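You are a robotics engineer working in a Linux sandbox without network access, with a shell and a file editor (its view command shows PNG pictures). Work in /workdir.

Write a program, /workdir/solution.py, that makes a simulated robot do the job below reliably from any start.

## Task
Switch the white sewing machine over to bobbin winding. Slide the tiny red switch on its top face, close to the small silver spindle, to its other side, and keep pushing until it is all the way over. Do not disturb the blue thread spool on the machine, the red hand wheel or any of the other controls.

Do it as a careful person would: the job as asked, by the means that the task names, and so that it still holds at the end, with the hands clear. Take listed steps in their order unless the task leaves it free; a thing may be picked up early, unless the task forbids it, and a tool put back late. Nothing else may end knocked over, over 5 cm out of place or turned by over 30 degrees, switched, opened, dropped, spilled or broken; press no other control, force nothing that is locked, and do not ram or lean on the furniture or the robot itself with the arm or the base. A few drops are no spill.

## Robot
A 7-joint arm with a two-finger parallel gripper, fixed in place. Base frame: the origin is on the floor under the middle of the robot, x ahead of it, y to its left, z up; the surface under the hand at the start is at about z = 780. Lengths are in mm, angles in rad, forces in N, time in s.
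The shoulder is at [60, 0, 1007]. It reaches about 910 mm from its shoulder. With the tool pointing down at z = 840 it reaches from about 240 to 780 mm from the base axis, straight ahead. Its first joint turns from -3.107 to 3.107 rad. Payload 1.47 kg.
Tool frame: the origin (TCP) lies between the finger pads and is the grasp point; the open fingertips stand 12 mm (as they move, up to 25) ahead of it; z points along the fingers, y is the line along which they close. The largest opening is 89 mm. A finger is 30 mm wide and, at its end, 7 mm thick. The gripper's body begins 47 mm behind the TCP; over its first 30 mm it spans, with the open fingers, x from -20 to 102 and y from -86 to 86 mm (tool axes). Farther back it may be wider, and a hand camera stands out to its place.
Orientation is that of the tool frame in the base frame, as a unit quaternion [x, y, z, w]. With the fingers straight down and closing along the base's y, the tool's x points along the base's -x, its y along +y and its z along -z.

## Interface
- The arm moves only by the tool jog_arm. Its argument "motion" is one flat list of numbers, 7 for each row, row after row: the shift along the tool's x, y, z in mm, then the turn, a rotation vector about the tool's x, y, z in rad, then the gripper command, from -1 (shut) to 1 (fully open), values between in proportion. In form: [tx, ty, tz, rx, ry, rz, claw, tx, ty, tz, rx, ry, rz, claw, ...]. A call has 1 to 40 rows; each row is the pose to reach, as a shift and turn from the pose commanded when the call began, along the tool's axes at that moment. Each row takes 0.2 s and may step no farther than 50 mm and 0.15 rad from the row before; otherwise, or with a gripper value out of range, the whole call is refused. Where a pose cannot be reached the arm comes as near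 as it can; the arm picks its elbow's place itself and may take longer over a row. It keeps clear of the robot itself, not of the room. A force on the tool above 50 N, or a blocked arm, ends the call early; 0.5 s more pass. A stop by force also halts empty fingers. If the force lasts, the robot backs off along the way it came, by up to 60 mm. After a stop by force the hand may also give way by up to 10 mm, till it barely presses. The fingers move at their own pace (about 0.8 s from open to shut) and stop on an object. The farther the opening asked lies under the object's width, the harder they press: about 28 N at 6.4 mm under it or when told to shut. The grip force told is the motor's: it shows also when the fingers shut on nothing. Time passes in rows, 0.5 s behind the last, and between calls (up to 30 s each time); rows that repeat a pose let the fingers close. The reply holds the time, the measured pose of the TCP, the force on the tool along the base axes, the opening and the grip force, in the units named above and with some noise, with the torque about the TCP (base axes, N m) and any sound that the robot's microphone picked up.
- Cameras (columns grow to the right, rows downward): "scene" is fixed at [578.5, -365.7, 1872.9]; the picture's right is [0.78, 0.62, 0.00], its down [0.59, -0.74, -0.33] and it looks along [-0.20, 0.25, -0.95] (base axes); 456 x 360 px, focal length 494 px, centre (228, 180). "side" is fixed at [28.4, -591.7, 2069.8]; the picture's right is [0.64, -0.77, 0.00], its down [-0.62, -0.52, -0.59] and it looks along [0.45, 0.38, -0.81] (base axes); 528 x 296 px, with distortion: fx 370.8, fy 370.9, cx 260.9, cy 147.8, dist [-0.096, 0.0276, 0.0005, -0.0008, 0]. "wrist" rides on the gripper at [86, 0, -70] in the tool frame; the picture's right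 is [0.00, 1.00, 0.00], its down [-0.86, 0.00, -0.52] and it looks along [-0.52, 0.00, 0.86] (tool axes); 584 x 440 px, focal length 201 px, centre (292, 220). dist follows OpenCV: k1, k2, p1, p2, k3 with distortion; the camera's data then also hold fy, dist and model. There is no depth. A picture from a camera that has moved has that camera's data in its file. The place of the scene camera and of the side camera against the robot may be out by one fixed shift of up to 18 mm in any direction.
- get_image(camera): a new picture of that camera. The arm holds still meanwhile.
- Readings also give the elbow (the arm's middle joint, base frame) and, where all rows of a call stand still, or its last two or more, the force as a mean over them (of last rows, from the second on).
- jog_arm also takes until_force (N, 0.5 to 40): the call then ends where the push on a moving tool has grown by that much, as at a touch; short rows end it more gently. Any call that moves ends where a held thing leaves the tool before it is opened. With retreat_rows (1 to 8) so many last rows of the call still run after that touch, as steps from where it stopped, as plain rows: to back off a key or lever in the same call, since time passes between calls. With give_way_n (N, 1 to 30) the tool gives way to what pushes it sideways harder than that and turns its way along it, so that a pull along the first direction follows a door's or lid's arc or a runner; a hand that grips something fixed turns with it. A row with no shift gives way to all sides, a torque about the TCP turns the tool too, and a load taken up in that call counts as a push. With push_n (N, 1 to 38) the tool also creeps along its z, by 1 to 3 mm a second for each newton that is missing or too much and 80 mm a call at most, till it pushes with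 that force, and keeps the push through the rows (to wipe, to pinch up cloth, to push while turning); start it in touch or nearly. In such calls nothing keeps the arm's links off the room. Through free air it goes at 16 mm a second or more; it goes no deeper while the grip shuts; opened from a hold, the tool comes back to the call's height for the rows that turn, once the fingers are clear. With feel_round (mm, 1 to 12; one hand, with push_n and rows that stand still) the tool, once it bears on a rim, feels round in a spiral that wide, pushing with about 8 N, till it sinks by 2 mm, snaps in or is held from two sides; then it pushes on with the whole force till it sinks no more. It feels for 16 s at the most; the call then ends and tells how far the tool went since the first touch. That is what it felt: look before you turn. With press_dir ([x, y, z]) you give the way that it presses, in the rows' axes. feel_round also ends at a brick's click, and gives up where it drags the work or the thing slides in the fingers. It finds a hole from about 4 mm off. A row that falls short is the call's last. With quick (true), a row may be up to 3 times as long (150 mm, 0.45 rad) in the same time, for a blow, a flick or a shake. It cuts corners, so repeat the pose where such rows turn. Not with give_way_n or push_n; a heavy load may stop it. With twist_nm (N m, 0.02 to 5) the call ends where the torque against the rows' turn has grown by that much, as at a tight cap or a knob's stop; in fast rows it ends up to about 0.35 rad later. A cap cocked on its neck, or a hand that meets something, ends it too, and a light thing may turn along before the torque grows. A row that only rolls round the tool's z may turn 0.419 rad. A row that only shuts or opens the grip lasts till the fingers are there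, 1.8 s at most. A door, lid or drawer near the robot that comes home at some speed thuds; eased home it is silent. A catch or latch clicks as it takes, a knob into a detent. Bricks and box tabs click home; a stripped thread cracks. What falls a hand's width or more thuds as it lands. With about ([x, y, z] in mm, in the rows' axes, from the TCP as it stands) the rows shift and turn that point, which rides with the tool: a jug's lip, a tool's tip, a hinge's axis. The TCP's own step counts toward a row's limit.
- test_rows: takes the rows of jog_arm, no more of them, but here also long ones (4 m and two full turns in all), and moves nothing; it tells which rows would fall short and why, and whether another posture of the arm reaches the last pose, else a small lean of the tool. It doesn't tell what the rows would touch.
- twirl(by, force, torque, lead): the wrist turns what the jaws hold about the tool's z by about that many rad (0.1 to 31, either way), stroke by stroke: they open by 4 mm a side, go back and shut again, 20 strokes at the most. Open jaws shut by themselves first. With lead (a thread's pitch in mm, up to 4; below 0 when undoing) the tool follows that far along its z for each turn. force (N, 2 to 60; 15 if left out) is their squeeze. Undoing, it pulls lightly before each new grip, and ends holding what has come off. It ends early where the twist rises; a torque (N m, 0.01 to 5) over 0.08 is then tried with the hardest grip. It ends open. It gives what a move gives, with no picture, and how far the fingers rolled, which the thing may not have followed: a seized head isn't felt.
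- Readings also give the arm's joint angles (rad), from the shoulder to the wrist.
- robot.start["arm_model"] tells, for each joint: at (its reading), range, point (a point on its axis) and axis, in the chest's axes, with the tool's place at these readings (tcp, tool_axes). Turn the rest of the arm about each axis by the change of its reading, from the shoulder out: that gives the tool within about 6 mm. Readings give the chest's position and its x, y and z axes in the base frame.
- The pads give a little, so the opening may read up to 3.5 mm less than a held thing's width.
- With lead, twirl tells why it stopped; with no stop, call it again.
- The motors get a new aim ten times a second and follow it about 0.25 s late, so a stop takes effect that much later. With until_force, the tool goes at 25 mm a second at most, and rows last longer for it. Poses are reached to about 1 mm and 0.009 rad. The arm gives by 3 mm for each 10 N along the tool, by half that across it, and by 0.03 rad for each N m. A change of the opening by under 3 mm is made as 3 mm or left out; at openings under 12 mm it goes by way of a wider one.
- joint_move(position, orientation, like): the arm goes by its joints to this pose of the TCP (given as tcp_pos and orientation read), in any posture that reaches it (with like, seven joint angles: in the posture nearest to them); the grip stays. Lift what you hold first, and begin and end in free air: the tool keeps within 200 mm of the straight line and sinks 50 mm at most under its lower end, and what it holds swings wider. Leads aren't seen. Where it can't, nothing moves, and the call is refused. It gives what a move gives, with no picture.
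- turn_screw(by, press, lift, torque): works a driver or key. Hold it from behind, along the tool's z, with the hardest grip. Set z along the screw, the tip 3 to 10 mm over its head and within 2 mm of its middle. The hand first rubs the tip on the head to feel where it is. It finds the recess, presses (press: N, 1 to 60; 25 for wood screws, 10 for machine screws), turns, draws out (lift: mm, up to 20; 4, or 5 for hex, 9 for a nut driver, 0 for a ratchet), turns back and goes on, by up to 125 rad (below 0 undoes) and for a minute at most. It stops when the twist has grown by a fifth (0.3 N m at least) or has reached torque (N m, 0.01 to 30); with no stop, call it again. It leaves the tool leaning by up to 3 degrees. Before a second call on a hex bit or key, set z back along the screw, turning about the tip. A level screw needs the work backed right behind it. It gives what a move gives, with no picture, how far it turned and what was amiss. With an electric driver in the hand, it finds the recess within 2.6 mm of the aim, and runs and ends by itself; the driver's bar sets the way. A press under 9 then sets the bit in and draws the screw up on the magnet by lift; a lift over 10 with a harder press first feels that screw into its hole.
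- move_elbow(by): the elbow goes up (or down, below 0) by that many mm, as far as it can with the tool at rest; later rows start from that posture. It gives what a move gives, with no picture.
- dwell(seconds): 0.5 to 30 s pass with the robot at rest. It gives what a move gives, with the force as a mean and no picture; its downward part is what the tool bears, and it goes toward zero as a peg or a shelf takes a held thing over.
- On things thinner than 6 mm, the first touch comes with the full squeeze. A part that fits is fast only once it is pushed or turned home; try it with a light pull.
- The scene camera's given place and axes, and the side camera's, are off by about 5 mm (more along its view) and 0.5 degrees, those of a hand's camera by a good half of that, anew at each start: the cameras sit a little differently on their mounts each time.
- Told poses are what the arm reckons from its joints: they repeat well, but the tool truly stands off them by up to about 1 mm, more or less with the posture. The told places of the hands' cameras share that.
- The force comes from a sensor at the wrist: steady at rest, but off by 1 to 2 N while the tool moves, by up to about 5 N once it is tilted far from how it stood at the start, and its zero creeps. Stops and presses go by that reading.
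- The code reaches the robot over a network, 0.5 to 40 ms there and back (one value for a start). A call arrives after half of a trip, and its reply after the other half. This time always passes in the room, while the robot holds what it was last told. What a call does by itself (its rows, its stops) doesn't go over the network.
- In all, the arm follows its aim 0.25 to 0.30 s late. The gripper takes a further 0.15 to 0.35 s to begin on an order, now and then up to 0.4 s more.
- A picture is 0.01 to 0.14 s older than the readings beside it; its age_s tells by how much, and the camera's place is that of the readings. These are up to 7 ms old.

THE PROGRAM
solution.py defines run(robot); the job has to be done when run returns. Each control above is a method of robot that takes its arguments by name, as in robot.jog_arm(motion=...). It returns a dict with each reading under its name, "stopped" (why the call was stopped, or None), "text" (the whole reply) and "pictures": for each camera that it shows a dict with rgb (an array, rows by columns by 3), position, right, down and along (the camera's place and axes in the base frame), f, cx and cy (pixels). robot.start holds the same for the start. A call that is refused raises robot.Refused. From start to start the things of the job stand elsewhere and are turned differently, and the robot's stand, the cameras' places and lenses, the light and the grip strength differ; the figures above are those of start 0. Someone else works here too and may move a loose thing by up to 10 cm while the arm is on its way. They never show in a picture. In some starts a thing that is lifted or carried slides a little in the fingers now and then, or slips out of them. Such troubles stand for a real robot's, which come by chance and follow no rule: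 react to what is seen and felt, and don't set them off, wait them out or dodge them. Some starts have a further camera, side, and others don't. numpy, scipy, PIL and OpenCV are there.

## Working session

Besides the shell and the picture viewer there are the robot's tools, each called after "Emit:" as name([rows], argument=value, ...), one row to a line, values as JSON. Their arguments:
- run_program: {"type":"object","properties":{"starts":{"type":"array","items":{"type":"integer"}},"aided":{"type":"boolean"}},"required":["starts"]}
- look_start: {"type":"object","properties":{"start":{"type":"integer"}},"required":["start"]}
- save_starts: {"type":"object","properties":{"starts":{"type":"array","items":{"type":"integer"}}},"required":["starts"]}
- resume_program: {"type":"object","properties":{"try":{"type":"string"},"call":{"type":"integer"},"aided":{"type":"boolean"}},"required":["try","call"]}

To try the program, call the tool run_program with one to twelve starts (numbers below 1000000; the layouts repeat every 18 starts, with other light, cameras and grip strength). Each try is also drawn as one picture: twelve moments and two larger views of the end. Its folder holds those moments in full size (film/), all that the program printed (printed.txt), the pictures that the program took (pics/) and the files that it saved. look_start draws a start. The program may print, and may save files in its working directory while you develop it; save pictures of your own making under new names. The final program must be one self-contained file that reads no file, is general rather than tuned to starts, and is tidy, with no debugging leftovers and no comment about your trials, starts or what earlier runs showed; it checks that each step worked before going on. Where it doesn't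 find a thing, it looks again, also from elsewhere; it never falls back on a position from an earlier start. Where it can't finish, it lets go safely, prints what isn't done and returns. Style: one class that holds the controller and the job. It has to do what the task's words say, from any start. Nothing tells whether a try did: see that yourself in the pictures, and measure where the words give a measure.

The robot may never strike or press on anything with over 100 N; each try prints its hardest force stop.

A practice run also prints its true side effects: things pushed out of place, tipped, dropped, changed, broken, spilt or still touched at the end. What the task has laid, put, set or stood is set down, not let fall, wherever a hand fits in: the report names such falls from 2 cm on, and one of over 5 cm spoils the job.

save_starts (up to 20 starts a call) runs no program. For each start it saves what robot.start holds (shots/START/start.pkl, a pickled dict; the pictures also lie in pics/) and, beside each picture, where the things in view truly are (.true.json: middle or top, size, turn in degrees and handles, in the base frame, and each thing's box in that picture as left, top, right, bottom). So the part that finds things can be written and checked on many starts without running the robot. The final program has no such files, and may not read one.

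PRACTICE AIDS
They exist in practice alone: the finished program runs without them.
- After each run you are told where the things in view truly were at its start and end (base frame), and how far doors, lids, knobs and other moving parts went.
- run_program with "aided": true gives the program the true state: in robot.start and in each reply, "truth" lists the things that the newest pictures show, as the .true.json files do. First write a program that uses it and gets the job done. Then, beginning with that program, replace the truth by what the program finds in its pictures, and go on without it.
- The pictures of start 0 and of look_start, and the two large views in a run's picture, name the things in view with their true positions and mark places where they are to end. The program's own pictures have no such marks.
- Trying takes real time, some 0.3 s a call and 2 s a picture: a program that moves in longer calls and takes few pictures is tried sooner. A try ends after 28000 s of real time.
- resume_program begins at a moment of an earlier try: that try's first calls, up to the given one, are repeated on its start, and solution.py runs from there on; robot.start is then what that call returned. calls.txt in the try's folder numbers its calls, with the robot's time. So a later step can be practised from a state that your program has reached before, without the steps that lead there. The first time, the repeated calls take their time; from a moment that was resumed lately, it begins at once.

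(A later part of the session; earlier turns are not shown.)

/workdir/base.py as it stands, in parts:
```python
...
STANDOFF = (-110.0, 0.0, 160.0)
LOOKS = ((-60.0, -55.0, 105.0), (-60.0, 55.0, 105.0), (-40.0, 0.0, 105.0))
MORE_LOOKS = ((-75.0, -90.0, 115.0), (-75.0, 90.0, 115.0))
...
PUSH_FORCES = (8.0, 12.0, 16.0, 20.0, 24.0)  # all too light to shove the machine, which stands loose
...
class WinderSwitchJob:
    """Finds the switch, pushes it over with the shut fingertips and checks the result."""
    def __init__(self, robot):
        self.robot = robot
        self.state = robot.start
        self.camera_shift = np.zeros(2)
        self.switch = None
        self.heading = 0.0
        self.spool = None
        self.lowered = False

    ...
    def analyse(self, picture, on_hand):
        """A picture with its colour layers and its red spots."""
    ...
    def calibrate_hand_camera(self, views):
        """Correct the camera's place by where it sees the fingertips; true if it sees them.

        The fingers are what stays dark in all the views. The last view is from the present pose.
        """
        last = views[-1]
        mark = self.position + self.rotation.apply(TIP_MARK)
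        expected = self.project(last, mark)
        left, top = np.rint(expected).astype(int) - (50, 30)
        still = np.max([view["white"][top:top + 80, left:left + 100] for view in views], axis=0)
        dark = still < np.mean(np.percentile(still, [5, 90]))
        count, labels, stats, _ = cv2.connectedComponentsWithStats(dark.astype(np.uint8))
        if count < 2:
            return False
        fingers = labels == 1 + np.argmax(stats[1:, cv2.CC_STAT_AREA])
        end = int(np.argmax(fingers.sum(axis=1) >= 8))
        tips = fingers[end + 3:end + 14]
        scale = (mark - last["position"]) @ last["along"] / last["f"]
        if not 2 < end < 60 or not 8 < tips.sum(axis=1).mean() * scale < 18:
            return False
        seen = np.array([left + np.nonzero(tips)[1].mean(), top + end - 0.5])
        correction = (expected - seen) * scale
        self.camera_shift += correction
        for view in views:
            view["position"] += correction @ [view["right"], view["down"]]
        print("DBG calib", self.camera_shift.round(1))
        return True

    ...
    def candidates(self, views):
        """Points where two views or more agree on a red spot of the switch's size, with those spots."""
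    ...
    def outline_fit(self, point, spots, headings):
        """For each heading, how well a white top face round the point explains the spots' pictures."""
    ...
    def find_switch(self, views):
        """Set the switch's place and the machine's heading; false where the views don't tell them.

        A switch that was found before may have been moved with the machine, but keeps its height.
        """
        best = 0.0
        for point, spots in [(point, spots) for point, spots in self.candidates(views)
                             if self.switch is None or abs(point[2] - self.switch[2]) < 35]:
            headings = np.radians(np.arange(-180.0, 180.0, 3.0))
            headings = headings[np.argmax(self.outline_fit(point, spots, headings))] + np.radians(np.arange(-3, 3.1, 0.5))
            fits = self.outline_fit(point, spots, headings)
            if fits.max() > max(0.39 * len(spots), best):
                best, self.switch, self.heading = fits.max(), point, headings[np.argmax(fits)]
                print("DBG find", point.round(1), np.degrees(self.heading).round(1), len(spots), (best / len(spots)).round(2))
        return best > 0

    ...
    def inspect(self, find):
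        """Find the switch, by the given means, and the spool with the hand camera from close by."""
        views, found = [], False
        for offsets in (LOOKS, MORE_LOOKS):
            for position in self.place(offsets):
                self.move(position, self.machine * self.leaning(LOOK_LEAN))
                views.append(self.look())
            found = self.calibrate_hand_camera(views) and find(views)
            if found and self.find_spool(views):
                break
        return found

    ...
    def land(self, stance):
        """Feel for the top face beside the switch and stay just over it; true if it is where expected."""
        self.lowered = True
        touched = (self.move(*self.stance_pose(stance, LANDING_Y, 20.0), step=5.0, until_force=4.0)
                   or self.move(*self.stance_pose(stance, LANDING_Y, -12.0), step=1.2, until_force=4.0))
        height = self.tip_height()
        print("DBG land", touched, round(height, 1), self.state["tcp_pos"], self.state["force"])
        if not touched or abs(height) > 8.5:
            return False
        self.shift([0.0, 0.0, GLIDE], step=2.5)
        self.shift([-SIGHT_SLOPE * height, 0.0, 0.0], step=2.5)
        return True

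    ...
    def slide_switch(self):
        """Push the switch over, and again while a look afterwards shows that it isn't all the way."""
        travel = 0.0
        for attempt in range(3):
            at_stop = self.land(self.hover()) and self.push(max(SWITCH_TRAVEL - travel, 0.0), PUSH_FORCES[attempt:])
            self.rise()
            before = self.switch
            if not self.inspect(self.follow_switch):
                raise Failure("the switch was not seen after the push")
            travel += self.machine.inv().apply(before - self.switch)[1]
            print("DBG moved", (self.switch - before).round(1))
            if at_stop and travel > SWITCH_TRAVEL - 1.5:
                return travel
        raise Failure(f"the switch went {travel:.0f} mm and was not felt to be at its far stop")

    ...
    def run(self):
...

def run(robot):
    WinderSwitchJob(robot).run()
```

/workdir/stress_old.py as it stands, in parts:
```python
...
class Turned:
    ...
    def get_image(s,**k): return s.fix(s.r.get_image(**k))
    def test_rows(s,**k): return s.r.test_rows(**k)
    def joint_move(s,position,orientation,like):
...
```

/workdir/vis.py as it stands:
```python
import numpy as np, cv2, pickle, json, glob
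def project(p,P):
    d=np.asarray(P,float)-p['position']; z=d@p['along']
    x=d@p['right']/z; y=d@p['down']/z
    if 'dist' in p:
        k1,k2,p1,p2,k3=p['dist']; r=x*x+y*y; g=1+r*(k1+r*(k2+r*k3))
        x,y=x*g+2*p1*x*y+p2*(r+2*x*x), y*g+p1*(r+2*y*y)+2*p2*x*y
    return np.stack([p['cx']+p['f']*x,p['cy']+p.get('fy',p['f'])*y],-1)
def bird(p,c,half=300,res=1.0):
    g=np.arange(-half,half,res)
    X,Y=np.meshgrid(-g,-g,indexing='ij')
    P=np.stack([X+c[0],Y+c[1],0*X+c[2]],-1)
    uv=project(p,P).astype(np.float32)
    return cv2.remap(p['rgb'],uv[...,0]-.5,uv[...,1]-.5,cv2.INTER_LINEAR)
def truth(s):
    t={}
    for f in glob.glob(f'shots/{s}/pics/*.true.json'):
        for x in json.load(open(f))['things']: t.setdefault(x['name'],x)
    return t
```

View /tmp/still.png

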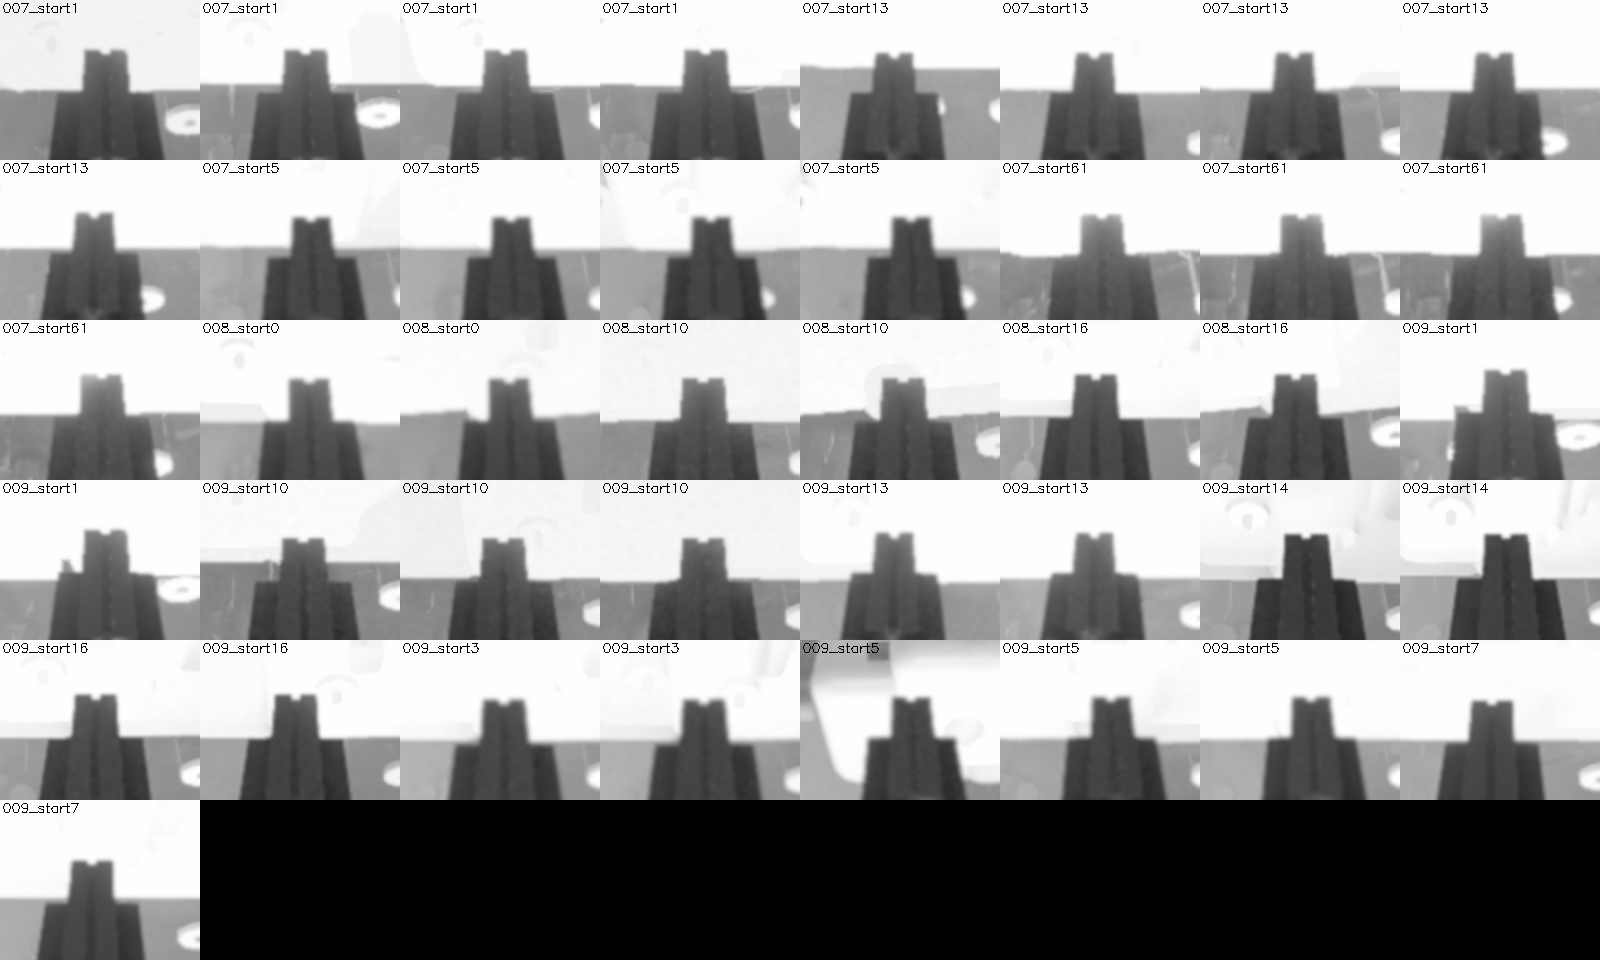

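```bash
cd /workdir && python3 - <<'EOF'
s=open('base.py').read()
def rep(a,b):
    global s
    assert s.count(a)==1,(s.count(a),a)
    s=s.replace(a,b)
rep('''        tips = fingers[end + 3:end + 14]
        scale = (mark - last["position"]) @ last["along"] / last["f"]
        if not 2 < end < 60 or not 8 < tips.sum(axis=1).mean() * scale < 18:
            return False
        seen = np.array([left + np.nonzero(tips)[1].mean(), top + end - 0.5])
''','''        scale = (mark - last["position"]) @ last["along"] / last["f"]
        middles = [cols.mean() for cols in map(np.flatnonzero, fingers[end + 3:end + 14])
                   if len(cols) and 8 < np.ptp(cols) * scale < 17]
        if not 2 < end < 60 or len(middles) < 3:
            return False
        seen = np.array([left + np.median(middles), top + end - 0.5])
''')
open('base.py','w').write(s)
EOF
cat > ev7.py <<'EOF'
from vis import *
import base as S, io, contextlib, sys
from scipy.spatial.transform import Rotation as Rot
def state(p):
    a=np.arctan2(.5167,.8562); C=np.array([[0,1,0],[-np.cos(a),0,-np.sin(a)],[-np.sin(a),0,np.cos(a)]]).T
    r=Rot.from_matrix(np.array([p['right'],p['down'],p['along']]).T@C.T)
    return {'tcp_pos':np.array(p['position'])-r.apply([86.4,0,-69.7]),'orientation':r.as_quat()}
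class R: start=None
np.set_printoptions(precision=1,suppress=True)
sets=pickle.load(open('/tmp/sets.pkl','rb'))
for s in (1,2,12,13,28,33,37,49):
    sets.append((f'006_start{s}',[pickle.load(open(f'runs/006_start{s}/v{k}.pkl','rb'))['pictures']['wrist'] for k in (2,3,4)]))
for n,P in sets:
    if len(sys.argv)>1 and not n.startswith(sys.argv[1]): continue
    s=int(n.split('start')[1]); sw=np.array(truth(s%18)['bobbin winder switch']['centre'])
    j=S.WinderSwitchJob(R); V=[j.analyse(p,True) for p in P]; j.state=state(P[-1])
    with contextlib.redirect_stdout(io.StringIO()): ok=j.calibrate_hand_camera(V)
    o=[]
    for pt,sp in j.candidates(V):
        f=j.outline_fit(pt,sp,np.radians(np.arange(-180,180,2.)))
        o.append(f"{pt-sw} n{len(sp)} {f.max()/len(sp):.2f}")
    print(n,ok,j.camera_shift,'|',' | '.join(o))
EOF
python3 ev7.py
```

```text
007_start1 True [-1.7  2.8] | [-3.3  0.8  3.1] n3 0.65
007_start1 True [-1.7  2.8] | [ -3.1 -17.5   2.6] n3 0.53
007_start1 True [-1.7  2.8] | [ -3.  -17.2   1.9] n3 0.54
007_start1 True [-1.7  2.8] | [ -2.4 -17.1   1.3] n3 0.53
007_start13 True [1.9 1.7] | [ 6.3  1.2 -7.9] n3 0.66
007_start13 True [1.7 1.7] | [ 6.1  0.9 -7.7] n3 0.63
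007_start13 True [1.7 1.7] | [  6.4 -16.8  -8.2] n3 0.51
007_start13 True [1.7 1.7] | [  6.  -16.7  -8.3] n3 0.51
007_start13 True [1.7 1.7] | [  6.6 -16.7  -8.8] n3 0.51
007_start5 True [-3.5  0.5] | [ 4.  -0.4 -4.7] n3 0.52
007_start5 True [-3.5  0.5] | [  4.4 -18.1  -4.6] n3 0.40
007_start5 True [-3.5  0.5] | [  3.5 -18.2  -3.4] n3 0.41
007_start5 True [-3.4  0.5] | [  3.6 -18.1  -3.8] n3 0.41
007_start61 True [-0.6  1.1] | [-3.  -1.1 -1. ] n2 0.66
007_start61 True [-0.6  1.1] | [ -2.8 -19.6  -1.6] n3 0.52
007_start61 True [-0.6  0.5] | [ -2.3 -19.5  -2.1] n2 0.54
007_start61 True [-0.6  0.5] | [ -3.3 -19.2  -2.3] n3 0.53
008_start0 True [-2.9 -0. ] | [ 1.8  0.5 -0.5] n3 0.60
008_start0 True [-2.9 -0. ] | [ -2.3 -35.4  -1. ] n3 0.47
008_start10 True [-1.2  0.5] | [-0.4 -0.6  0.5] n3 0.66
008_start10 True [-1.1  0.5] | [ -4.  -36.9  -0.7] n3 0.53
008_start16 True [1.2 1.7] | [-0.8 -0.8  2.4] n3 0.49
008_start16 True [1.1 1.7] | [ -5.5 -38.7   1.1] n3 0.45
009_start1 True [-1.7  2.8] | [-3.1  1.   1.5] n3 0.64
009_start1 True [-1.7  2.8] | [ -2.6 -17.2   1.1] n3 0.52
009_start10 True [-1.1  0.5] | [-0.8 -0.7  2. ] n3 0.69
009_start10 True [-1.1  0.5] | [-0.8 -0.9  1.6] n3 0.69
009_start10 True [-1.2  0.5] | [ -1.3 -18.6   2. ] n3 0.55
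009_start13 True [1.7 1.7] | [ 6.   1.  -7.5] n3 0.61
009_start13 True [1.7 1.7] | [  6.7 -16.8  -9. ] n3 0.49
009_start14 True [-2.   1.7] | [-5.3 -0.5  4.9] n3 0.44
009_start14 True [-2.   1.7] | [ -5.3 -18.3   4.8] n3 0.35
009_start16 True [1.2 1.7] | [ 0.4 -0.8  1.4] n3 0.50
009_start16 True [1.2 1.7] | [  0.4 -18.9   1.2] n3 0.41
009_start3 True [-1.1 -0. ] | [-5.6  0.5  4.2] n3 0.48
009_start3 True [-1.1 -0. ] | [ -6.2 -17.6   4.9] n3 0.38
009_start5 True [-3.5  0.5] | 
009_start5 True [-3.4  0.5] | [ 3.6 -0.1 -3.8] n3 0.50
009_start5 True [-3.4  0.5] | [  3.6 -17.9  -3.9] n3 0.44
009_start7 True [ 2.3 -0. ] | [-0.2 -1.1  1.1] n3 0.50
009_start7 True [ 2.3 -0. ] | [ -1.2 -18.8   1.8] n3 0.44
006_start1 True [-1.7  2.8] | [-2.8  0.3  2.9] n3 0.65
006_start2 True [1.7 3.4] | [-3.9  0.2  2.9] n3 0.61
006_start12 True [0.6 1.1] | [-4.5 -1.1  3.5] n3 0.61
006_start13 True [1.7 1.7] | [ 5.2  1.1 -6.1] n3 0.62
006_start28 True [-2.9 -1.2] | [-1.3  0.7  1.7] n3 0.65
006_start33 True [-1.7  0.5] | [-4.3  1.   2.4] n3 0.69
006_start37 True [ 3.5 -2.3] | [-2.1 -1.2  1.3] n3 0.64
006_start49 True [-1.2  1.7] | [-4.1  0.3  4. ] n3 0.63
```

```bash
cd /workdir && python3 - <<'EOF'
s=open('base.py').read()
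def rep(a,b):
    global s
    assert s.count(a)==1,(s.count(a),a)
    s=s.replace(a,b)
rep('''        A switch that was found before may have been moved with the machine, but keeps its height.
        """
        best = 0.0
        for point, spots in [(point, spots) for point, spots in self.candidates(views)
                             if self.switch is None or abs(point[2] - self.switch[2]) < 35]:
''','''        A switch that was found before may have been moved with the machine, but keeps its height,
        and so a poorer fit is enough to know it again.
        """
        candidates, least_fit, best = self.candidates(views), 0.39, 0.0
        if self.switch is not None:
            candidates = [(point, spots) for point, spots in candidates if abs(point[2] - self.switch[2]) < 35]
            least_fit = 0.28
        for point, spots in candidates:
''')
rep('max(0.39 * len(spots), best)','max(least_fit * len(spots), best)')
rep('''        self.camera_shift = np.zeros(2)
''','''        self.camera_shift = np.zeros(2)
        self.calibrated = False
''')
rep('''            found = self.calibrate_hand_camera(views) and find(views)
''','''            self.calibrated |= self.calibrate_hand_camera(views)
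            found = self.calibrated and find(views)
''')
rep('abs(height) > 8.5','abs(height) > 10')
rep('SWITCH_TRAVEL - 1.5','SWITCH_TRAVEL - 2')
rep('LOOKS = ((-60.0, -55.0, 105.0)','LOOKS = ((-70.0, -55.0, 105.0)')
open('base.py','w').write(s)
w=open('wrap.txt').read()
w=w[:w.index('def run(robot)')].replace('def test_rows(s,**k): return s.r.test_rows(**k)','''def test_rows(s,**k): return s.r.test_rows(**k)''')
w+='''def run(robot):
    global PUSH_FORCES
    y=robot.start["tcp_pos"][1]
    near=lambda v: abs(y-v)<1.5
    r=Shifted(robot,["side"],(0,0,0),None)
    if near(-35.3): r=Shifted(robot,[],(40,-50,0),("jog",5))
    elif near(26.2): r=Shifted(robot,[],(150,-200,0),("jog",1))
    elif near(102.0): PUSH_FORCES=(3.0,3.5,4.0)
    WinderSwitchJob(r).run()
'''
open('wrap.txt','w').write(w)
EOF
cat base.py wrap.txt > solution.py; python3 -c "
import pickle
for s in (33,62,74,12,4,5): print(s,pickle.load(open(f'/workdir/shots/{s}/start.pkl','rb'))['tcp_pos'])"
```

```text
33 [209.4, -242.4, 1310.5]
62 [134.9, -290.2, 1287.8]
74 [315.2, 52.8, 1329.6]
12 [318.0, -35.3, 1288.1]
4 [319.7, 26.2, 1288.0]
5 [304.1, 102.0, 1287.6]
```

Emit:
run_program(starts=[33,62,74,12,4,5])

```text
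start 33: the program ran to its end; ended at 42 s after 30 calls; force stops 0; side effects: none; picture: runs/010_start33/film.png
truly, at the start (base frame, mm): bobbin winder switch middle [549.0, -358.0, 1057.0], slid to 0.0 (shut 0.0, open 18.0); machine thread spool middle [616.0, -300.0, 1077.0], turned 180.0 degrees
truly, at the end (base frame, mm): bobbin winder switch middle [549.0, -376.0, 1057.0], slid to 17.9 (shut 0.0, open 18.0); machine thread spool middle [616.0, -300.0, 1077.0], turned 180.0 degrees; bobbin winder spindle middle [586.0, -390.0, 1052.0], turned to -0.0 degrees (shut 0.0, open 360.0); sewing machine hand wheel middle [586.0, -454.0, 990.0], turned to 0.0 degrees (shut 0.0, open 360.0); sewing machine speed dial middle [506.0, -375.0, 940.0], turned to 0.0 degrees (shut 0.0, open 100.0); sewing machine middle [586.0, -245.0, 922.0], turned -90.0 degrees; thread spool middle [810.0, -354.0, 1185.0], turned -107.0 degrees; sewing machine sew button middle [531.0, -120.0, 952.0], slid to -0.0 (shut 0.0, open 3.0); thread spool middle [807.0, -290.0, 1185.0], turned -96.0 degrees; sewing machine power switch middle [491.0, -410.0, 817.0], turned to -0.0 degrees (shut 0.0, open 18.0); ribbon reel middle [816.0, -522.0, 1167.0], turned -63.0 degrees; shirt button middle [782.0, -592.0, 1160.0], turned -101.0 degrees; shirt button middle [802.0, -179.0, 1160.0], turned -85.0 degrees; thread spool middle [849.0, -465.0, 1185.0], turned -83.0 degrees; thread spool middle [839.0, -239.0, 1185.0], turned -90.0 degrees; presser foot middle [569.0, -82.0, 904.0], slid to 13.9 (shut 0.0, open 14.0)
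truly, parts that move: bobbin winder switch slides from 0 (shut) to 18 (open) mm: 0 at the start, 0 to 18 on the way, 17.9 at the end; bobbin winder spindle turns from 0 (shut) to 360 (open) degrees: 0 at the start, 0 to 0 on the way, -0 at the end; sewing machine speed dial turns from 0 (shut) to 100 (open) degrees: 0 at the start, 0 to 0 on the way, 0 at the end; sewing machine hand wheel turns from 0 (shut) to 360 (open) degrees: 0 at the start, 0 to 0 on the way, 0 at the end; sewing machine sew button slides from 0 (shut) to 3 (open) mm: -0 at the start, -0 to -0 on the way, -0 at the end; presser foot slides from 0 (shut) to 14 (open) mm: 13.7 at the start, 13.7 to 13.9 on the way, 13.9 at the end; sewing machine power switch turns from 0 (shut) to 18 (open) degrees: -0 at the start, -0 to -0 on the way, -0 at the end
DBG find [ 544.6 -354.4 1060.8] -1.5 2 0.66
DBG calib [-1.9  0.1]
DBG find [ 544.3 -356.8 1059.5] -0.5 3 0.7
DBG spool [73.4 59.5 -7. ] 0.76
DBG stance (0.26, -14.0) [48.8, 53.6, 49.7, 48.7] 4
DBG hover [0.27]
DBG land True -2.9 [538.7, -328.8, 1077.3] [-0.2, -0.3, 1.0]
DBG push 8.0 True 13.5 [543.0, -343.3, 1079.8] [-0.3, 1.2, 0.6] False
DBG push 12.0 True -3.9 [542.4, -360.7, 1079.6] [-0.2, 2.4, 0.4] True
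DBG push 16.0 True -4.1 [542.3, -360.9, 1079.7] [-0.2, 2.2, 0.5] False
DBG calib [-2.2  0.1]
DBG spool [74.7 78.9 -7. ] 0.8
DBG moved [  1.1 -18.4  -2.1]
Done: the bobbin winder switch went 18.4 mm and stands at its far stop.

start 62: the program ran to its end; ended at 42 s after 30 calls; force stops 0; side effects: none; picture: runs/010_start62/film.png
truly, at the start (base frame, mm): bobbin winder switch middle [549.0, -308.0, 1057.0], slid to 0.0 (shut 0.0, open 18.0); machine thread spool middle [616.0, -250.0, 1077.0], turned 180.0 degrees
truly, at the end (base frame, mm): bobbin winder switch middle [549.0, -326.0, 1057.0], slid to 18.0 (shut 0.0, open 18.0); machine thread spool middle [616.0, -250.0, 1077.0], turned 180.0 degrees; bobbin winder spindle middle [586.0, -340.0, 1052.0], turned to -0.0 degrees (shut 0.0, open 360.0); sewing machine hand wheel middle [586.0, -404.0, 990.0], turned to -0.0 degrees (shut 0.0, open 360.0); sewing machine speed dial middle [506.0, -325.0, 940.0], turned to 0.0 degrees (shut 0.0, open 100.0); sewing machine middle [586.0, -195.0, 922.0], turned -90.0 degrees; thread spool middle [810.0, -304.0, 1185.0], turned -107.0 degrees; sewing machine sew button middle [531.0, -70.0, 952.0], slid to -0.0 (shut 0.0, open 3.0); thread spool middle [807.0, -240.0, 1185.0], turned -96.0 degrees; sewing machine power switch middle [491.0, -360.0, 817.0], turned to -0.0 degrees (shut 0.0, open 18.0); ribbon reel middle [816.0, -472.0, 1167.0], turned -63.0 degrees; shirt button middle [782.0, -542.0, 1160.0], turned -101.0 degrees; shirt button middle [802.0, -129.0, 1160.0], turned -85.0 degrees; thread spool middle [849.0, -415.0, 1185.0], turned -83.0 degrees; thread spool middle [839.0, -189.0, 1185.0], turned -90.0 degrees
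truly, parts that move: bobbin winder switch slides from 0 (shut) to 18 (open) mm: 0 at the start, 0 to 18 on the way, 18 at the end; bobbin winder spindle turns from 0 (shut) to 360 (open) degrees: 0 at the start, 0 to 0 on the way, -0 at the end; sewing machine speed dial turns from 0 (shut) to 100 (open) degrees: 0 at the start, 0 to 0 on the way, 0 at the end; sewing machine hand wheel turns from 0 (shut) to 360 (open) degrees: 0 at the start, 0 to 0 on the way, -0 at the end; sewing machine sew button slides from 0 (shut) to 3 (open) mm: -0 at the start, -0 to -0 on the way, -0 at the end; presser foot slides from 0 (shut) to 14 (open) mm: 13.7 at the start, 13.7 to 13.9 on the way, 13.9 at the end; sewing machine power switch turns from 0 (shut) to 18 (open) degrees: -0 at the start, -0 to -0 on the way, -0 at the end
DBG find [ 544.6 -309.5 1053.3] -1.0 2 0.65
DBG calib [-0.3  3. ]
DBG find [ 542.9 -307.9 1058.7] -1.0 3 0.65
DBG spool [74.  59.2 -7. ] 1.07
DBG stance (0.26, -14.0) [49.1, 53.9, 50.0, 49.0] 4
DBG hover [0.24]
DBG land True -2.1 [537.2, -280.0, 1077.3] [-0.4, -0.3, 1.0]
DBG push 8.0 True 14.2 [540.2, -293.7, 1080.1] [-1.0, 1.6, 0.7] False
DBG push 12.0 True -3.7 [539.7, -311.6, 1080.7] [-0.7, 0.8, 0.4] True
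DBG push 16.0 True -3.7 [539.6, -311.6, 1080.8] [-0.1, 2.3, 0.4] False
DBG calib [0.  3.1]
DBG spool [73.9 76.8 -7. ] 1.04
DBG moved [ -0.1 -17.8   0.5]
Done: the bobbin winder switch went 17.8 mm and stands at its far stop.

start 74: the program ran to its end; ended at 46 s after 30 calls; force stops 0; side effects: none; picture: runs/010_start74/film.png
truly, at the start (base frame, mm): bobbin winder switch middle [549.0, -258.0, 1057.0], slid to 0.0 (shut 0.0, open 18.0); machine thread spool middle [636.0, -222.0, 1077.0], turned 106.0 degrees; stud press lever middle [375.0, 310.0, 1064.0], turned to -0.0 degrees (shut 0.0, open 42.0); sewing machine sew button middle [531.0, -20.0, 952.0], slid to -0.0 (shut 0.0, open 3.0)
truly, at the end (base frame, mm): bobbin winder switch middle [549.0, -276.0, 1057.0], slid to 18.0 (shut 0.0, open 18.0); machine thread spool middle [636.0, -222.0, 1077.0], turned 106.0 degrees; bobbin winder spindle middle [586.0, -290.0, 1052.0], turned to -0.0 degrees (shut 0.0, open 360.0); sewing machine hand wheel middle [586.0, -354.0, 990.0], turned to -0.0 degrees (shut 0.0, open 360.0); sewing machine speed dial middle [506.0, -275.0, 940.0], turned to 0.0 degrees (shut 0.0, open 100.0); sewing machine middle [586.0, -145.0, 922.0], turned -90.0 degrees; thread spool middle [810.0, -254.0, 1185.0], turned -107.0 degrees; thread spool middle [807.0, -190.0, 1185.0], turned -96.0 degrees; sewing machine sew button middle [531.0, -20.0, 952.0], slid to -0.0 (shut 0.0, open 3.0); sewing machine power switch middle [491.0, -310.0, 817.0], turned to -0.0 degrees (shut 0.0, open 18.0); ribbon reel middle [816.0, -422.0, 1167.0], turned -63.0 degrees; shirt button middle [782.0, -492.0, 1160.0], turned -101.0 degrees; shirt button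 middle [802.0, -79.0, 1160.0], turned -85.0 degrees; thread spool middle [849.0, -365.0, 1185.0], turned -83.0 degrees; thread spool middle [839.0, -139.0, 1185.0], turned -90.0 degrees; presser foot middle [569.0, 18.0, 904.0], slid to 13.9 (shut 0.0, open 14.0)
truly, parts that move: bobbin winder switch slides from 0 (shut) to 18 (open) mm: 0 at the start, 0 to 18 on the way, 18 at the end; stud press lever turns from 0 (shut) to 42 (open) degrees: -0 at the start, -0 to -0 on the way, -0 at the end; sewing machine sew button slides from 0 (shut) to 3 (open) mm: -0 at the start, -0 to -0 on the way, -0 at the end; bobbin winder spindle turns from 0 (shut) to 360 (open) degrees: 0 at the start, 0 to 0 on the way, -0 at the end; sewing machine speed dial turns from 0 (shut) to 100 (open) degrees: 0 at the start, 0 to 0 on the way, 0 at the end; sewing machine hand wheel turns from 0 (shut) to 360 (open) degrees: 0 at the start, 0 to 0 on the way, -0 at the end; presser foot slides from 0 (shut) to 14 (open) mm: 13.7 at the start, 13.7 to 13.9 on the way, 13.9 at the end; sewing machine power switch turns from 0 (shut) to 18 (open) degrees: -0 at the start, -0 to -0 on the way, -0 at the end
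DBG find [ 539.3 -245.4 1062.6] -1.5 2 0.52
DBG calib [0.2 1.8]
DBG find [ 557.2 -256.8 1052.5] -0.5 3 0.62
DBG spool [88.9 34.6 -7. ] 0.76
DBG stance (0.26, -14.0) [61.5, 66.5, 62.4, 61.4] 4
DBG hover [0.14]
DBG land True 5.2 [551.9, -229.4, 1078.3] [-0.5, 0.2, 0.7]
DBG push 8.0 True 15.0 [545.0, -241.7, 1080.4] [-0.7, 1.5, 0.5] False
DBG push 12.0 True -2.8 [545.2, -259.5, 1080.7] [-0.9, 1.2, 0.2] True
DBG push 16.0 True -2.9 [544.9, -259.6, 1080.9] [-0.4, 1.5, 0.8] False
DBG calib [0.5 1.7]
DBG spool [88.6 54.6 -7. ] 1.06
DBG moved [ -0.1 -17.8   0.1]
Done: the bobbin winder switch went 17.8 mm and stands at its far stop.

start 12: the program ran to its end; ended at 55 s after 52 calls; force stops 0; side effects: none; picture: runs/010_start12/film.png
truly, at the start (base frame, mm): bobbin winder switch middle [550.0, -358.0, 1057.0], slid to 0.0 (shut 0.0, open 18.0); machine thread spool middle [616.0, -300.0, 1077.0], turned -180.0 degrees; stud press lever middle [375.0, 210.0, 1064.0], turned to -0.0 degrees (shut 0.0, open 42.0); sewing machine sew button middle [531.0, -120.0, 952.0], slid to -0.0 (shut 0.0, open 3.0)
truly, at the end (base frame, mm): bobbin winder switch middle [550.0, -376.0, 1057.0], slid to 18.0 (shut 0.0, open 18.0); machine thread spool middle [616.0, -300.0, 1077.0], turned -180.0 degrees; bobbin winder spindle middle [586.0, -390.0, 1052.0], turned to 0.0 degrees (shut 0.0, open 360.0); sewing machine hand wheel middle [586.0, -454.0, 990.0], turned to -0.0 degrees (shut 0.0, open 360.0); sewing machine speed dial middle [506.0, -375.0, 940.0], turned to 0.0 degrees (shut 0.0, open 100.0); sewing machine middle [586.0, -245.0, 922.0], turned -90.0 degrees; thread spool middle [810.0, -354.0, 1185.0], turned -107.0 degrees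; thread spool middle [807.0, -289.0, 1185.0], turned -96.0 degrees; sewing machine sew button middle [531.0, -120.0, 952.0], slid to -0.0 (shut 0.0, open 3.0); sewing machine power switch middle [492.0, -410.0, 817.0], turned to -0.0 degrees (shut 0.0, open 18.0); ribbon reel middle [816.0, -521.0, 1167.0], turned -63.0 degrees; shirt button middle [783.0, -592.0, 1160.0], turned -101.0 degrees; shirt button middle [802.0, -179.0, 1160.0], turned -85.0 degrees; thread spool middle [850.0, -465.0, 1185.0], turned -83.0 degrees; thread spool middle [839.0, -238.0, 1185.0], turned -90.0 degrees
truly, parts that move: bobbin winder switch slides from 0 (shut) to 18 (open) mm: 0 at the start, 0 to 18 on the way, 18 at the end; stud press lever turns from 0 (shut) to 42 (open) degrees: -0 at the start, -0 to -0 on the way, -0 at the end; sewing machine sew button slides from 0 (shut) to 3 (open) mm: -0 at the start, -0 to -0 on the way, -0 at the end; bobbin winder spindle turns from 0 (shut) to 360 (open) degrees: 0 at the start, 0 to 0 on the way, 0 at the end; sewing machine speed dial turns from 0 (shut) to 100 (open) degrees: 0 at the start, 0 to 0 on the way, 0 at the end; sewing machine hand wheel turns from 0 (shut) to 360 (open) degrees: 0 at the start, 0 to 0 on the way, -0 at the end; presser foot slides from 0 (shut) to 14 (open) mm: 13.7 at the start, 13.7 to 13.9 on the way, 13.9 at the end; sewing machine power switch turns from 0 (shut) to 18 (open) degrees: -0 at the start, -0 to -0 on the way, -0 at the end
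DBG find [ 546.5 -361.7 1058.3] -1.0 3 0.55
DBG calib [1.  1.1]
DBG find [ 545.9 -358.4 1059.1] 0.0 3 0.61
DBG spool [71.1 59.3 -7. ] 1.22
DBG stance (0.26, -14.0) [47.0, 51.7, 47.8, 46.9] 4
SHIFT
DBG stance (0.26, -14.0) [47.0, 51.7, 47.8, 46.9] 4
DBG hover [8.94, 42.38]
DBG calib [0.7 1. ]
DBG find [ 585.3 -408.6 1059.1] 0.5 2 0.56
DBG spool [71.  57.7 -7. ] 1.17
DBG calib [0.7 1.1]
DBG find [ 585.7 -408.6 1059.2] 0.0 3 0.62
DBG spool [71.8 59.1 -7. ] 1.2
DBG stance (0.26, -14.0) [47.5, 52.3, 48.3, 47.4] 4
DBG hover [0.28]
DBG land True -1.8 [579.6, -380.6, 1078.0] [-0.1, 0.1, 1.0]
DBG push 8.0 True -2.6 [582.8, -411.2, 1080.7] [0.1, 1.4, 0.5] True
DBG push 12.0 True -2.7 [582.8, -411.3, 1080.9] [0.6, 1.7, 0.1] False
DBG calib [0.8 1.6]
DBG spool [69.  76.6 -7. ] 1.19
DBG moved [  0.5 -18.    0.5]
Done: the bobbin winder switch went 18.0 mm and stands at its far stop.

start 4: the program ran to its end; ended at 43 s after 36 calls; force stops 0; side effects: none; picture: runs/010_start4/film.png
truly, at the start (base frame, mm): bobbin winder switch middle [549.0, -308.0, 1057.0], slid to 0.0 (shut 0.0, open 18.0); machine thread spool middle [616.0, -250.0, 1077.0], turned 180.0 degrees; stud press lever middle [375.0, 260.0, 1064.0], turned to -0.0 degrees (shut 0.0, open 42.0); sewing machine sew button middle [531.0, -70.0, 952.0], slid to -0.0 (shut 0.0, open 3.0)
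truly, at the end (base frame, mm): bobbin winder switch middle [549.0, -326.0, 1057.0], slid to 18.0 (shut 0.0, open 18.0); machine thread spool middle [616.0, -250.0, 1077.0], turned 180.0 degrees; bobbin winder spindle middle [586.0, -340.0, 1052.0], turned to -0.0 degrees (shut 0.0, open 360.0); sewing machine hand wheel middle [586.0, -404.0, 990.0], turned to -0.0 degrees (shut 0.0, open 360.0); sewing machine speed dial middle [506.0, -325.0, 940.0], turned to 0.0 degrees (shut 0.0, open 100.0); sewing machine middle [586.0, -195.0, 922.0], turned -90.0 degrees; thread spool middle [810.0, -304.0, 1185.0], turned -107.0 degrees; thread spool middle [807.0, -240.0, 1185.0], turned -96.0 degrees; sewing machine sew button middle [531.0, -70.0, 952.0], slid to -0.0 (shut 0.0, open 3.0); shirt button middle [802.0, -129.0, 1160.0], turned -85.0 degrees; ribbon reel middle [816.0, -472.0, 1167.0], turned -63.0 degrees; sewing machine power switch middle [491.0, -360.0, 817.0], turned to -0.0 degrees (shut 0.0, open 18.0); thread spool middle [839.0, -189.0, 1185.0], turned -90.0 degrees; thread spool middle [849.0, -415.0, 1185.0], turned -83.0 degrees; shirt button middle [782.0, -542.0, 1160.0], turned -101.0 degrees; presser foot middle [569.0, -32.0, 904.0], slid to 13.9 (shut 0.0, open 14.0)
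truly, parts that move: bobbin winder switch slides from 0 (shut) to 18 (open) mm: 0 at the start, 0 to 18 on the way, 18 at the end; stud press lever turns from 0 (shut) to 42 (open) degrees: -0 at the start, -0 to -0 on the way, -0 at the end; sewing machine sew button slides from 0 (shut) to 3 (open) mm: -0 at the start, -0 to -0 on the way, -0 at the end; bobbin winder spindle turns from 0 (shut) to 360 (open) degrees: 0 at the start, 0 to 0 on the way, -0 at the end; sewing machine speed dial turns from 0 (shut) to 100 (open) degrees: 0 at the start, 0 to 0 on the way, 0 at the end; presser foot slides from 0 (shut) to 14 (open) mm: 13.7 at the start, 13.7 to 13.9 on the way, 13.9 at the end; sewing machine hand wheel turns from 0 (shut) to 360 (open) degrees: 0 at the start, 0 to 0 on the way, -0 at the end; sewing machine power switch turns from 0 (shut) to 18 (open) degrees: -0 at the start, -0 to -0 on the way, -0 at the end
SHIFT
DBG find [ 559.1 -315.3 1053.2] -0.5 3 0.49
DBG calib [-0.3 -1.3]
DBG find [ 701.4 -509.  1058.1] 1.0 3 0.32
DBG spool [79.8 53.7 -7. ] 1.77
DBG calib [-0.2 -1.8]
DBG find [ 700.5 -508.6 1056.9] 0.5 3 0.51
DBG spool [69.7 59.4 -7. ] 1.01
DBG stance (0.45, -13.0) [45.9, 50.7, 46.8, 45.8] 2
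DBG hover [0.04, 20.99]
DBG land True -0.3 [690.5, -480.9, 1078.3] [0.2, -0.4, 0.6]
DBG push 8.0 True -3.2 [691.0, -511.8, 1080.5] [0.2, 1.1, -0.1] True
DBG push 12.0 True -3.4 [691.1, -512.0, 1080.7] [0.0, 1.6, 0.0] False
DBG calib [-0.3 -2.1]
DBG spool [70.3 77.8 -7. ] 1.03
DBG moved [ -0.4 -18.1  -0.3]
Done: the bobbin winder switch went 18.1 mm and stands at its far stop.

start 5: the program ran to its end; ended at 86 s after 69 calls; force stops 0; side effects: none; picture: runs/010_start5/film.png
truly, at the start (base frame, mm): bobbin winder switch middle [600.0, -308.0, 1057.0], slid to 0.0 (shut 0.0, open 18.0); machine thread spool middle [666.0, -250.0, 1077.0], turned -180.0 degrees; stud press lever middle [425.0, 260.0, 1064.0], turned to -0.0 degrees (shut 0.0, open 42.0); stud press ram middle [471.0, 260.0, 904.0], slid to -0.0 (shut 0.0, open 44.0)
truly, at the end (base frame, mm): bobbin winder switch middle [600.0, -308.0, 1057.0], slid to 0.2 (shut 0.0, open 18.0); machine thread spool middle [666.0, -250.0, 1077.0], turned -180.0 degrees; bobbin winder spindle middle [636.0, -340.0, 1052.0], turned to 0.0 degrees (shut 0.0, open 360.0); sewing machine speed dial middle [556.0, -325.0, 940.0], turned to 0.0 degrees (shut 0.0, open 100.0); sewing machine hand wheel middle [636.0, -404.0, 990.0], turned to -0.0 degrees (shut 0.0, open 360.0); sewing machine middle [636.0, -195.0, 922.0], turned -90.0 degrees; sewing machine sew button middle [581.0, -70.0, 952.0], slid to -0.0 (shut 0.0, open 3.0); thread spool middle [860.0, -304.0, 1185.0], turned -107.0 degrees; thread spool middle [857.0, -239.0, 1185.0], turned -96.0 degrees; sewing machine power switch middle [542.0, -360.0, 817.0], turned to -0.0 degrees (shut 0.0, open 18.0); shirt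 button middle [852.0, -129.0, 1160.0], turned -85.0 degrees; ribbon reel middle [866.0, -471.0, 1167.0], turned -63.0 degrees; thread spool middle [889.0, -188.0, 1185.0], turned -90.0 degrees; shirt button middle [833.0, -542.0, 1160.0], turned -101.0 degrees; thread spool middle [900.0, -415.0, 1185.0], turned -83.0 degrees; presser foot middle [619.0, -32.0, 904.0], slid to 13.9 (shut 0.0, open 14.0)
truly, parts that move: bobbin winder switch slides from 0 (shut) to 18 (open) mm: 0 at the start, 0 to 0.3 on the way, 0.2 at the end; stud press lever turns from 0 (shut) to 42 (open) degrees: -0 at the start, -0 to -0 on the way, -0 at the end; stud press ram slides from 0 (shut) to 44 (open) mm: -0 at the start, -0 to -0 on the way, -0 at the end; bobbin winder spindle turns from 0 (shut) to 360 (open) degrees: 0 at the start, 0 to 0 on the way, 0 at the end; sewing machine hand wheel turns from 0 (shut) to 360 (open) degrees: 0 at the start, 0 to 0 on the way, -0 at the end; sewing machine speed dial turns from 0 (shut) to 100 (open) degrees: 0 at the start, 0 to 0 on the way, 0 at the end; sewing machine sew button slides from 0 (shut) to 3 (open) mm: -0 at the start, -0 to -0 on the way, -0 at the end; presser foot slides from 0 (shut) to 14 (open) mm: 13.7 at the start, 13.7 to 13.9 on the way, 13.9 at the end
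DBG find [ 614.1 -315.4 1046.7] -1.5 2 0.48
DBG calib [-3.  1.]
DBG find [ 603.8 -307.8 1053.8] 0.5 3 0.48
DBG spool [68.8 59.3 -7. ] 0.98
DBG stance (0.26, -14.0) [45.0, 49.8, 45.9, 44.9] 4
DBG hover [0.06, 14.36]
DBG land True 1.8 [597.5, -279.5, 1076.2] [0.5, 0.1, 0.6]
DBG push 3.0 True 15.0 [596.4, -292.8, 1078.7] [0.4, 0.6, 0.4] False
DBG push 3.5 True 15.0 [596.1, -292.8, 1078.8] [-0.1, 1.0, 0.6] False
DBG push 4.0 True 14.9 [596.3, -292.9, 1078.9] [-0.1, 1.0, 0.0] False
DBG calib [-3.2  0.5]
DBG spool [66.9 58.6 -7. ] 0.94
DBG moved [-1.  -0.1 -0. ]
DBG stance (0.26, -14.0) [43.0, 47.8, 43.9, 42.9] 4
DBG hover [0.13, 14.36]
DBG land True 2.1 [596.9, -280.3, 1076.4] [-0.5, 0.1, 0.6]
DBG push 3.5 True 15.1 [594.9, -292.9, 1079.0] [-0.1, 0.9, 0.2] False
DBG push 4.0 True 14.9 [595.0, -293.1, 1079.1] [0.0, 1.3, 0.5] False
DBG calib [-3.1  0.7]
DBG spool [67.2 58.5 -7. ] 0.96
DBG moved [ 1.   0.1 -0.3]
DBG stance (0.26, -14.0) [43.3, 48.1, 44.2, 43.2] 4
DBG hover [0.08, 14.46]
DBG land True 2.4 [597.4, -279.9, 1076.4] [-0.6, 0.3, 0.6]
DBG push 4.0 True 15.2 [595.0, -292.7, 1078.7] [-0.1, 1.0, 0.2] False
DBG calib [-3.   0.6]
DBG spool [67.  58.6 -7. ] 0.94
DBG moved [ 0.4  0.3 -0.5]
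Not done: the bobbin winder switch is not known to be over, because the switch went -0 mm and was not felt to be at its far stop.
```

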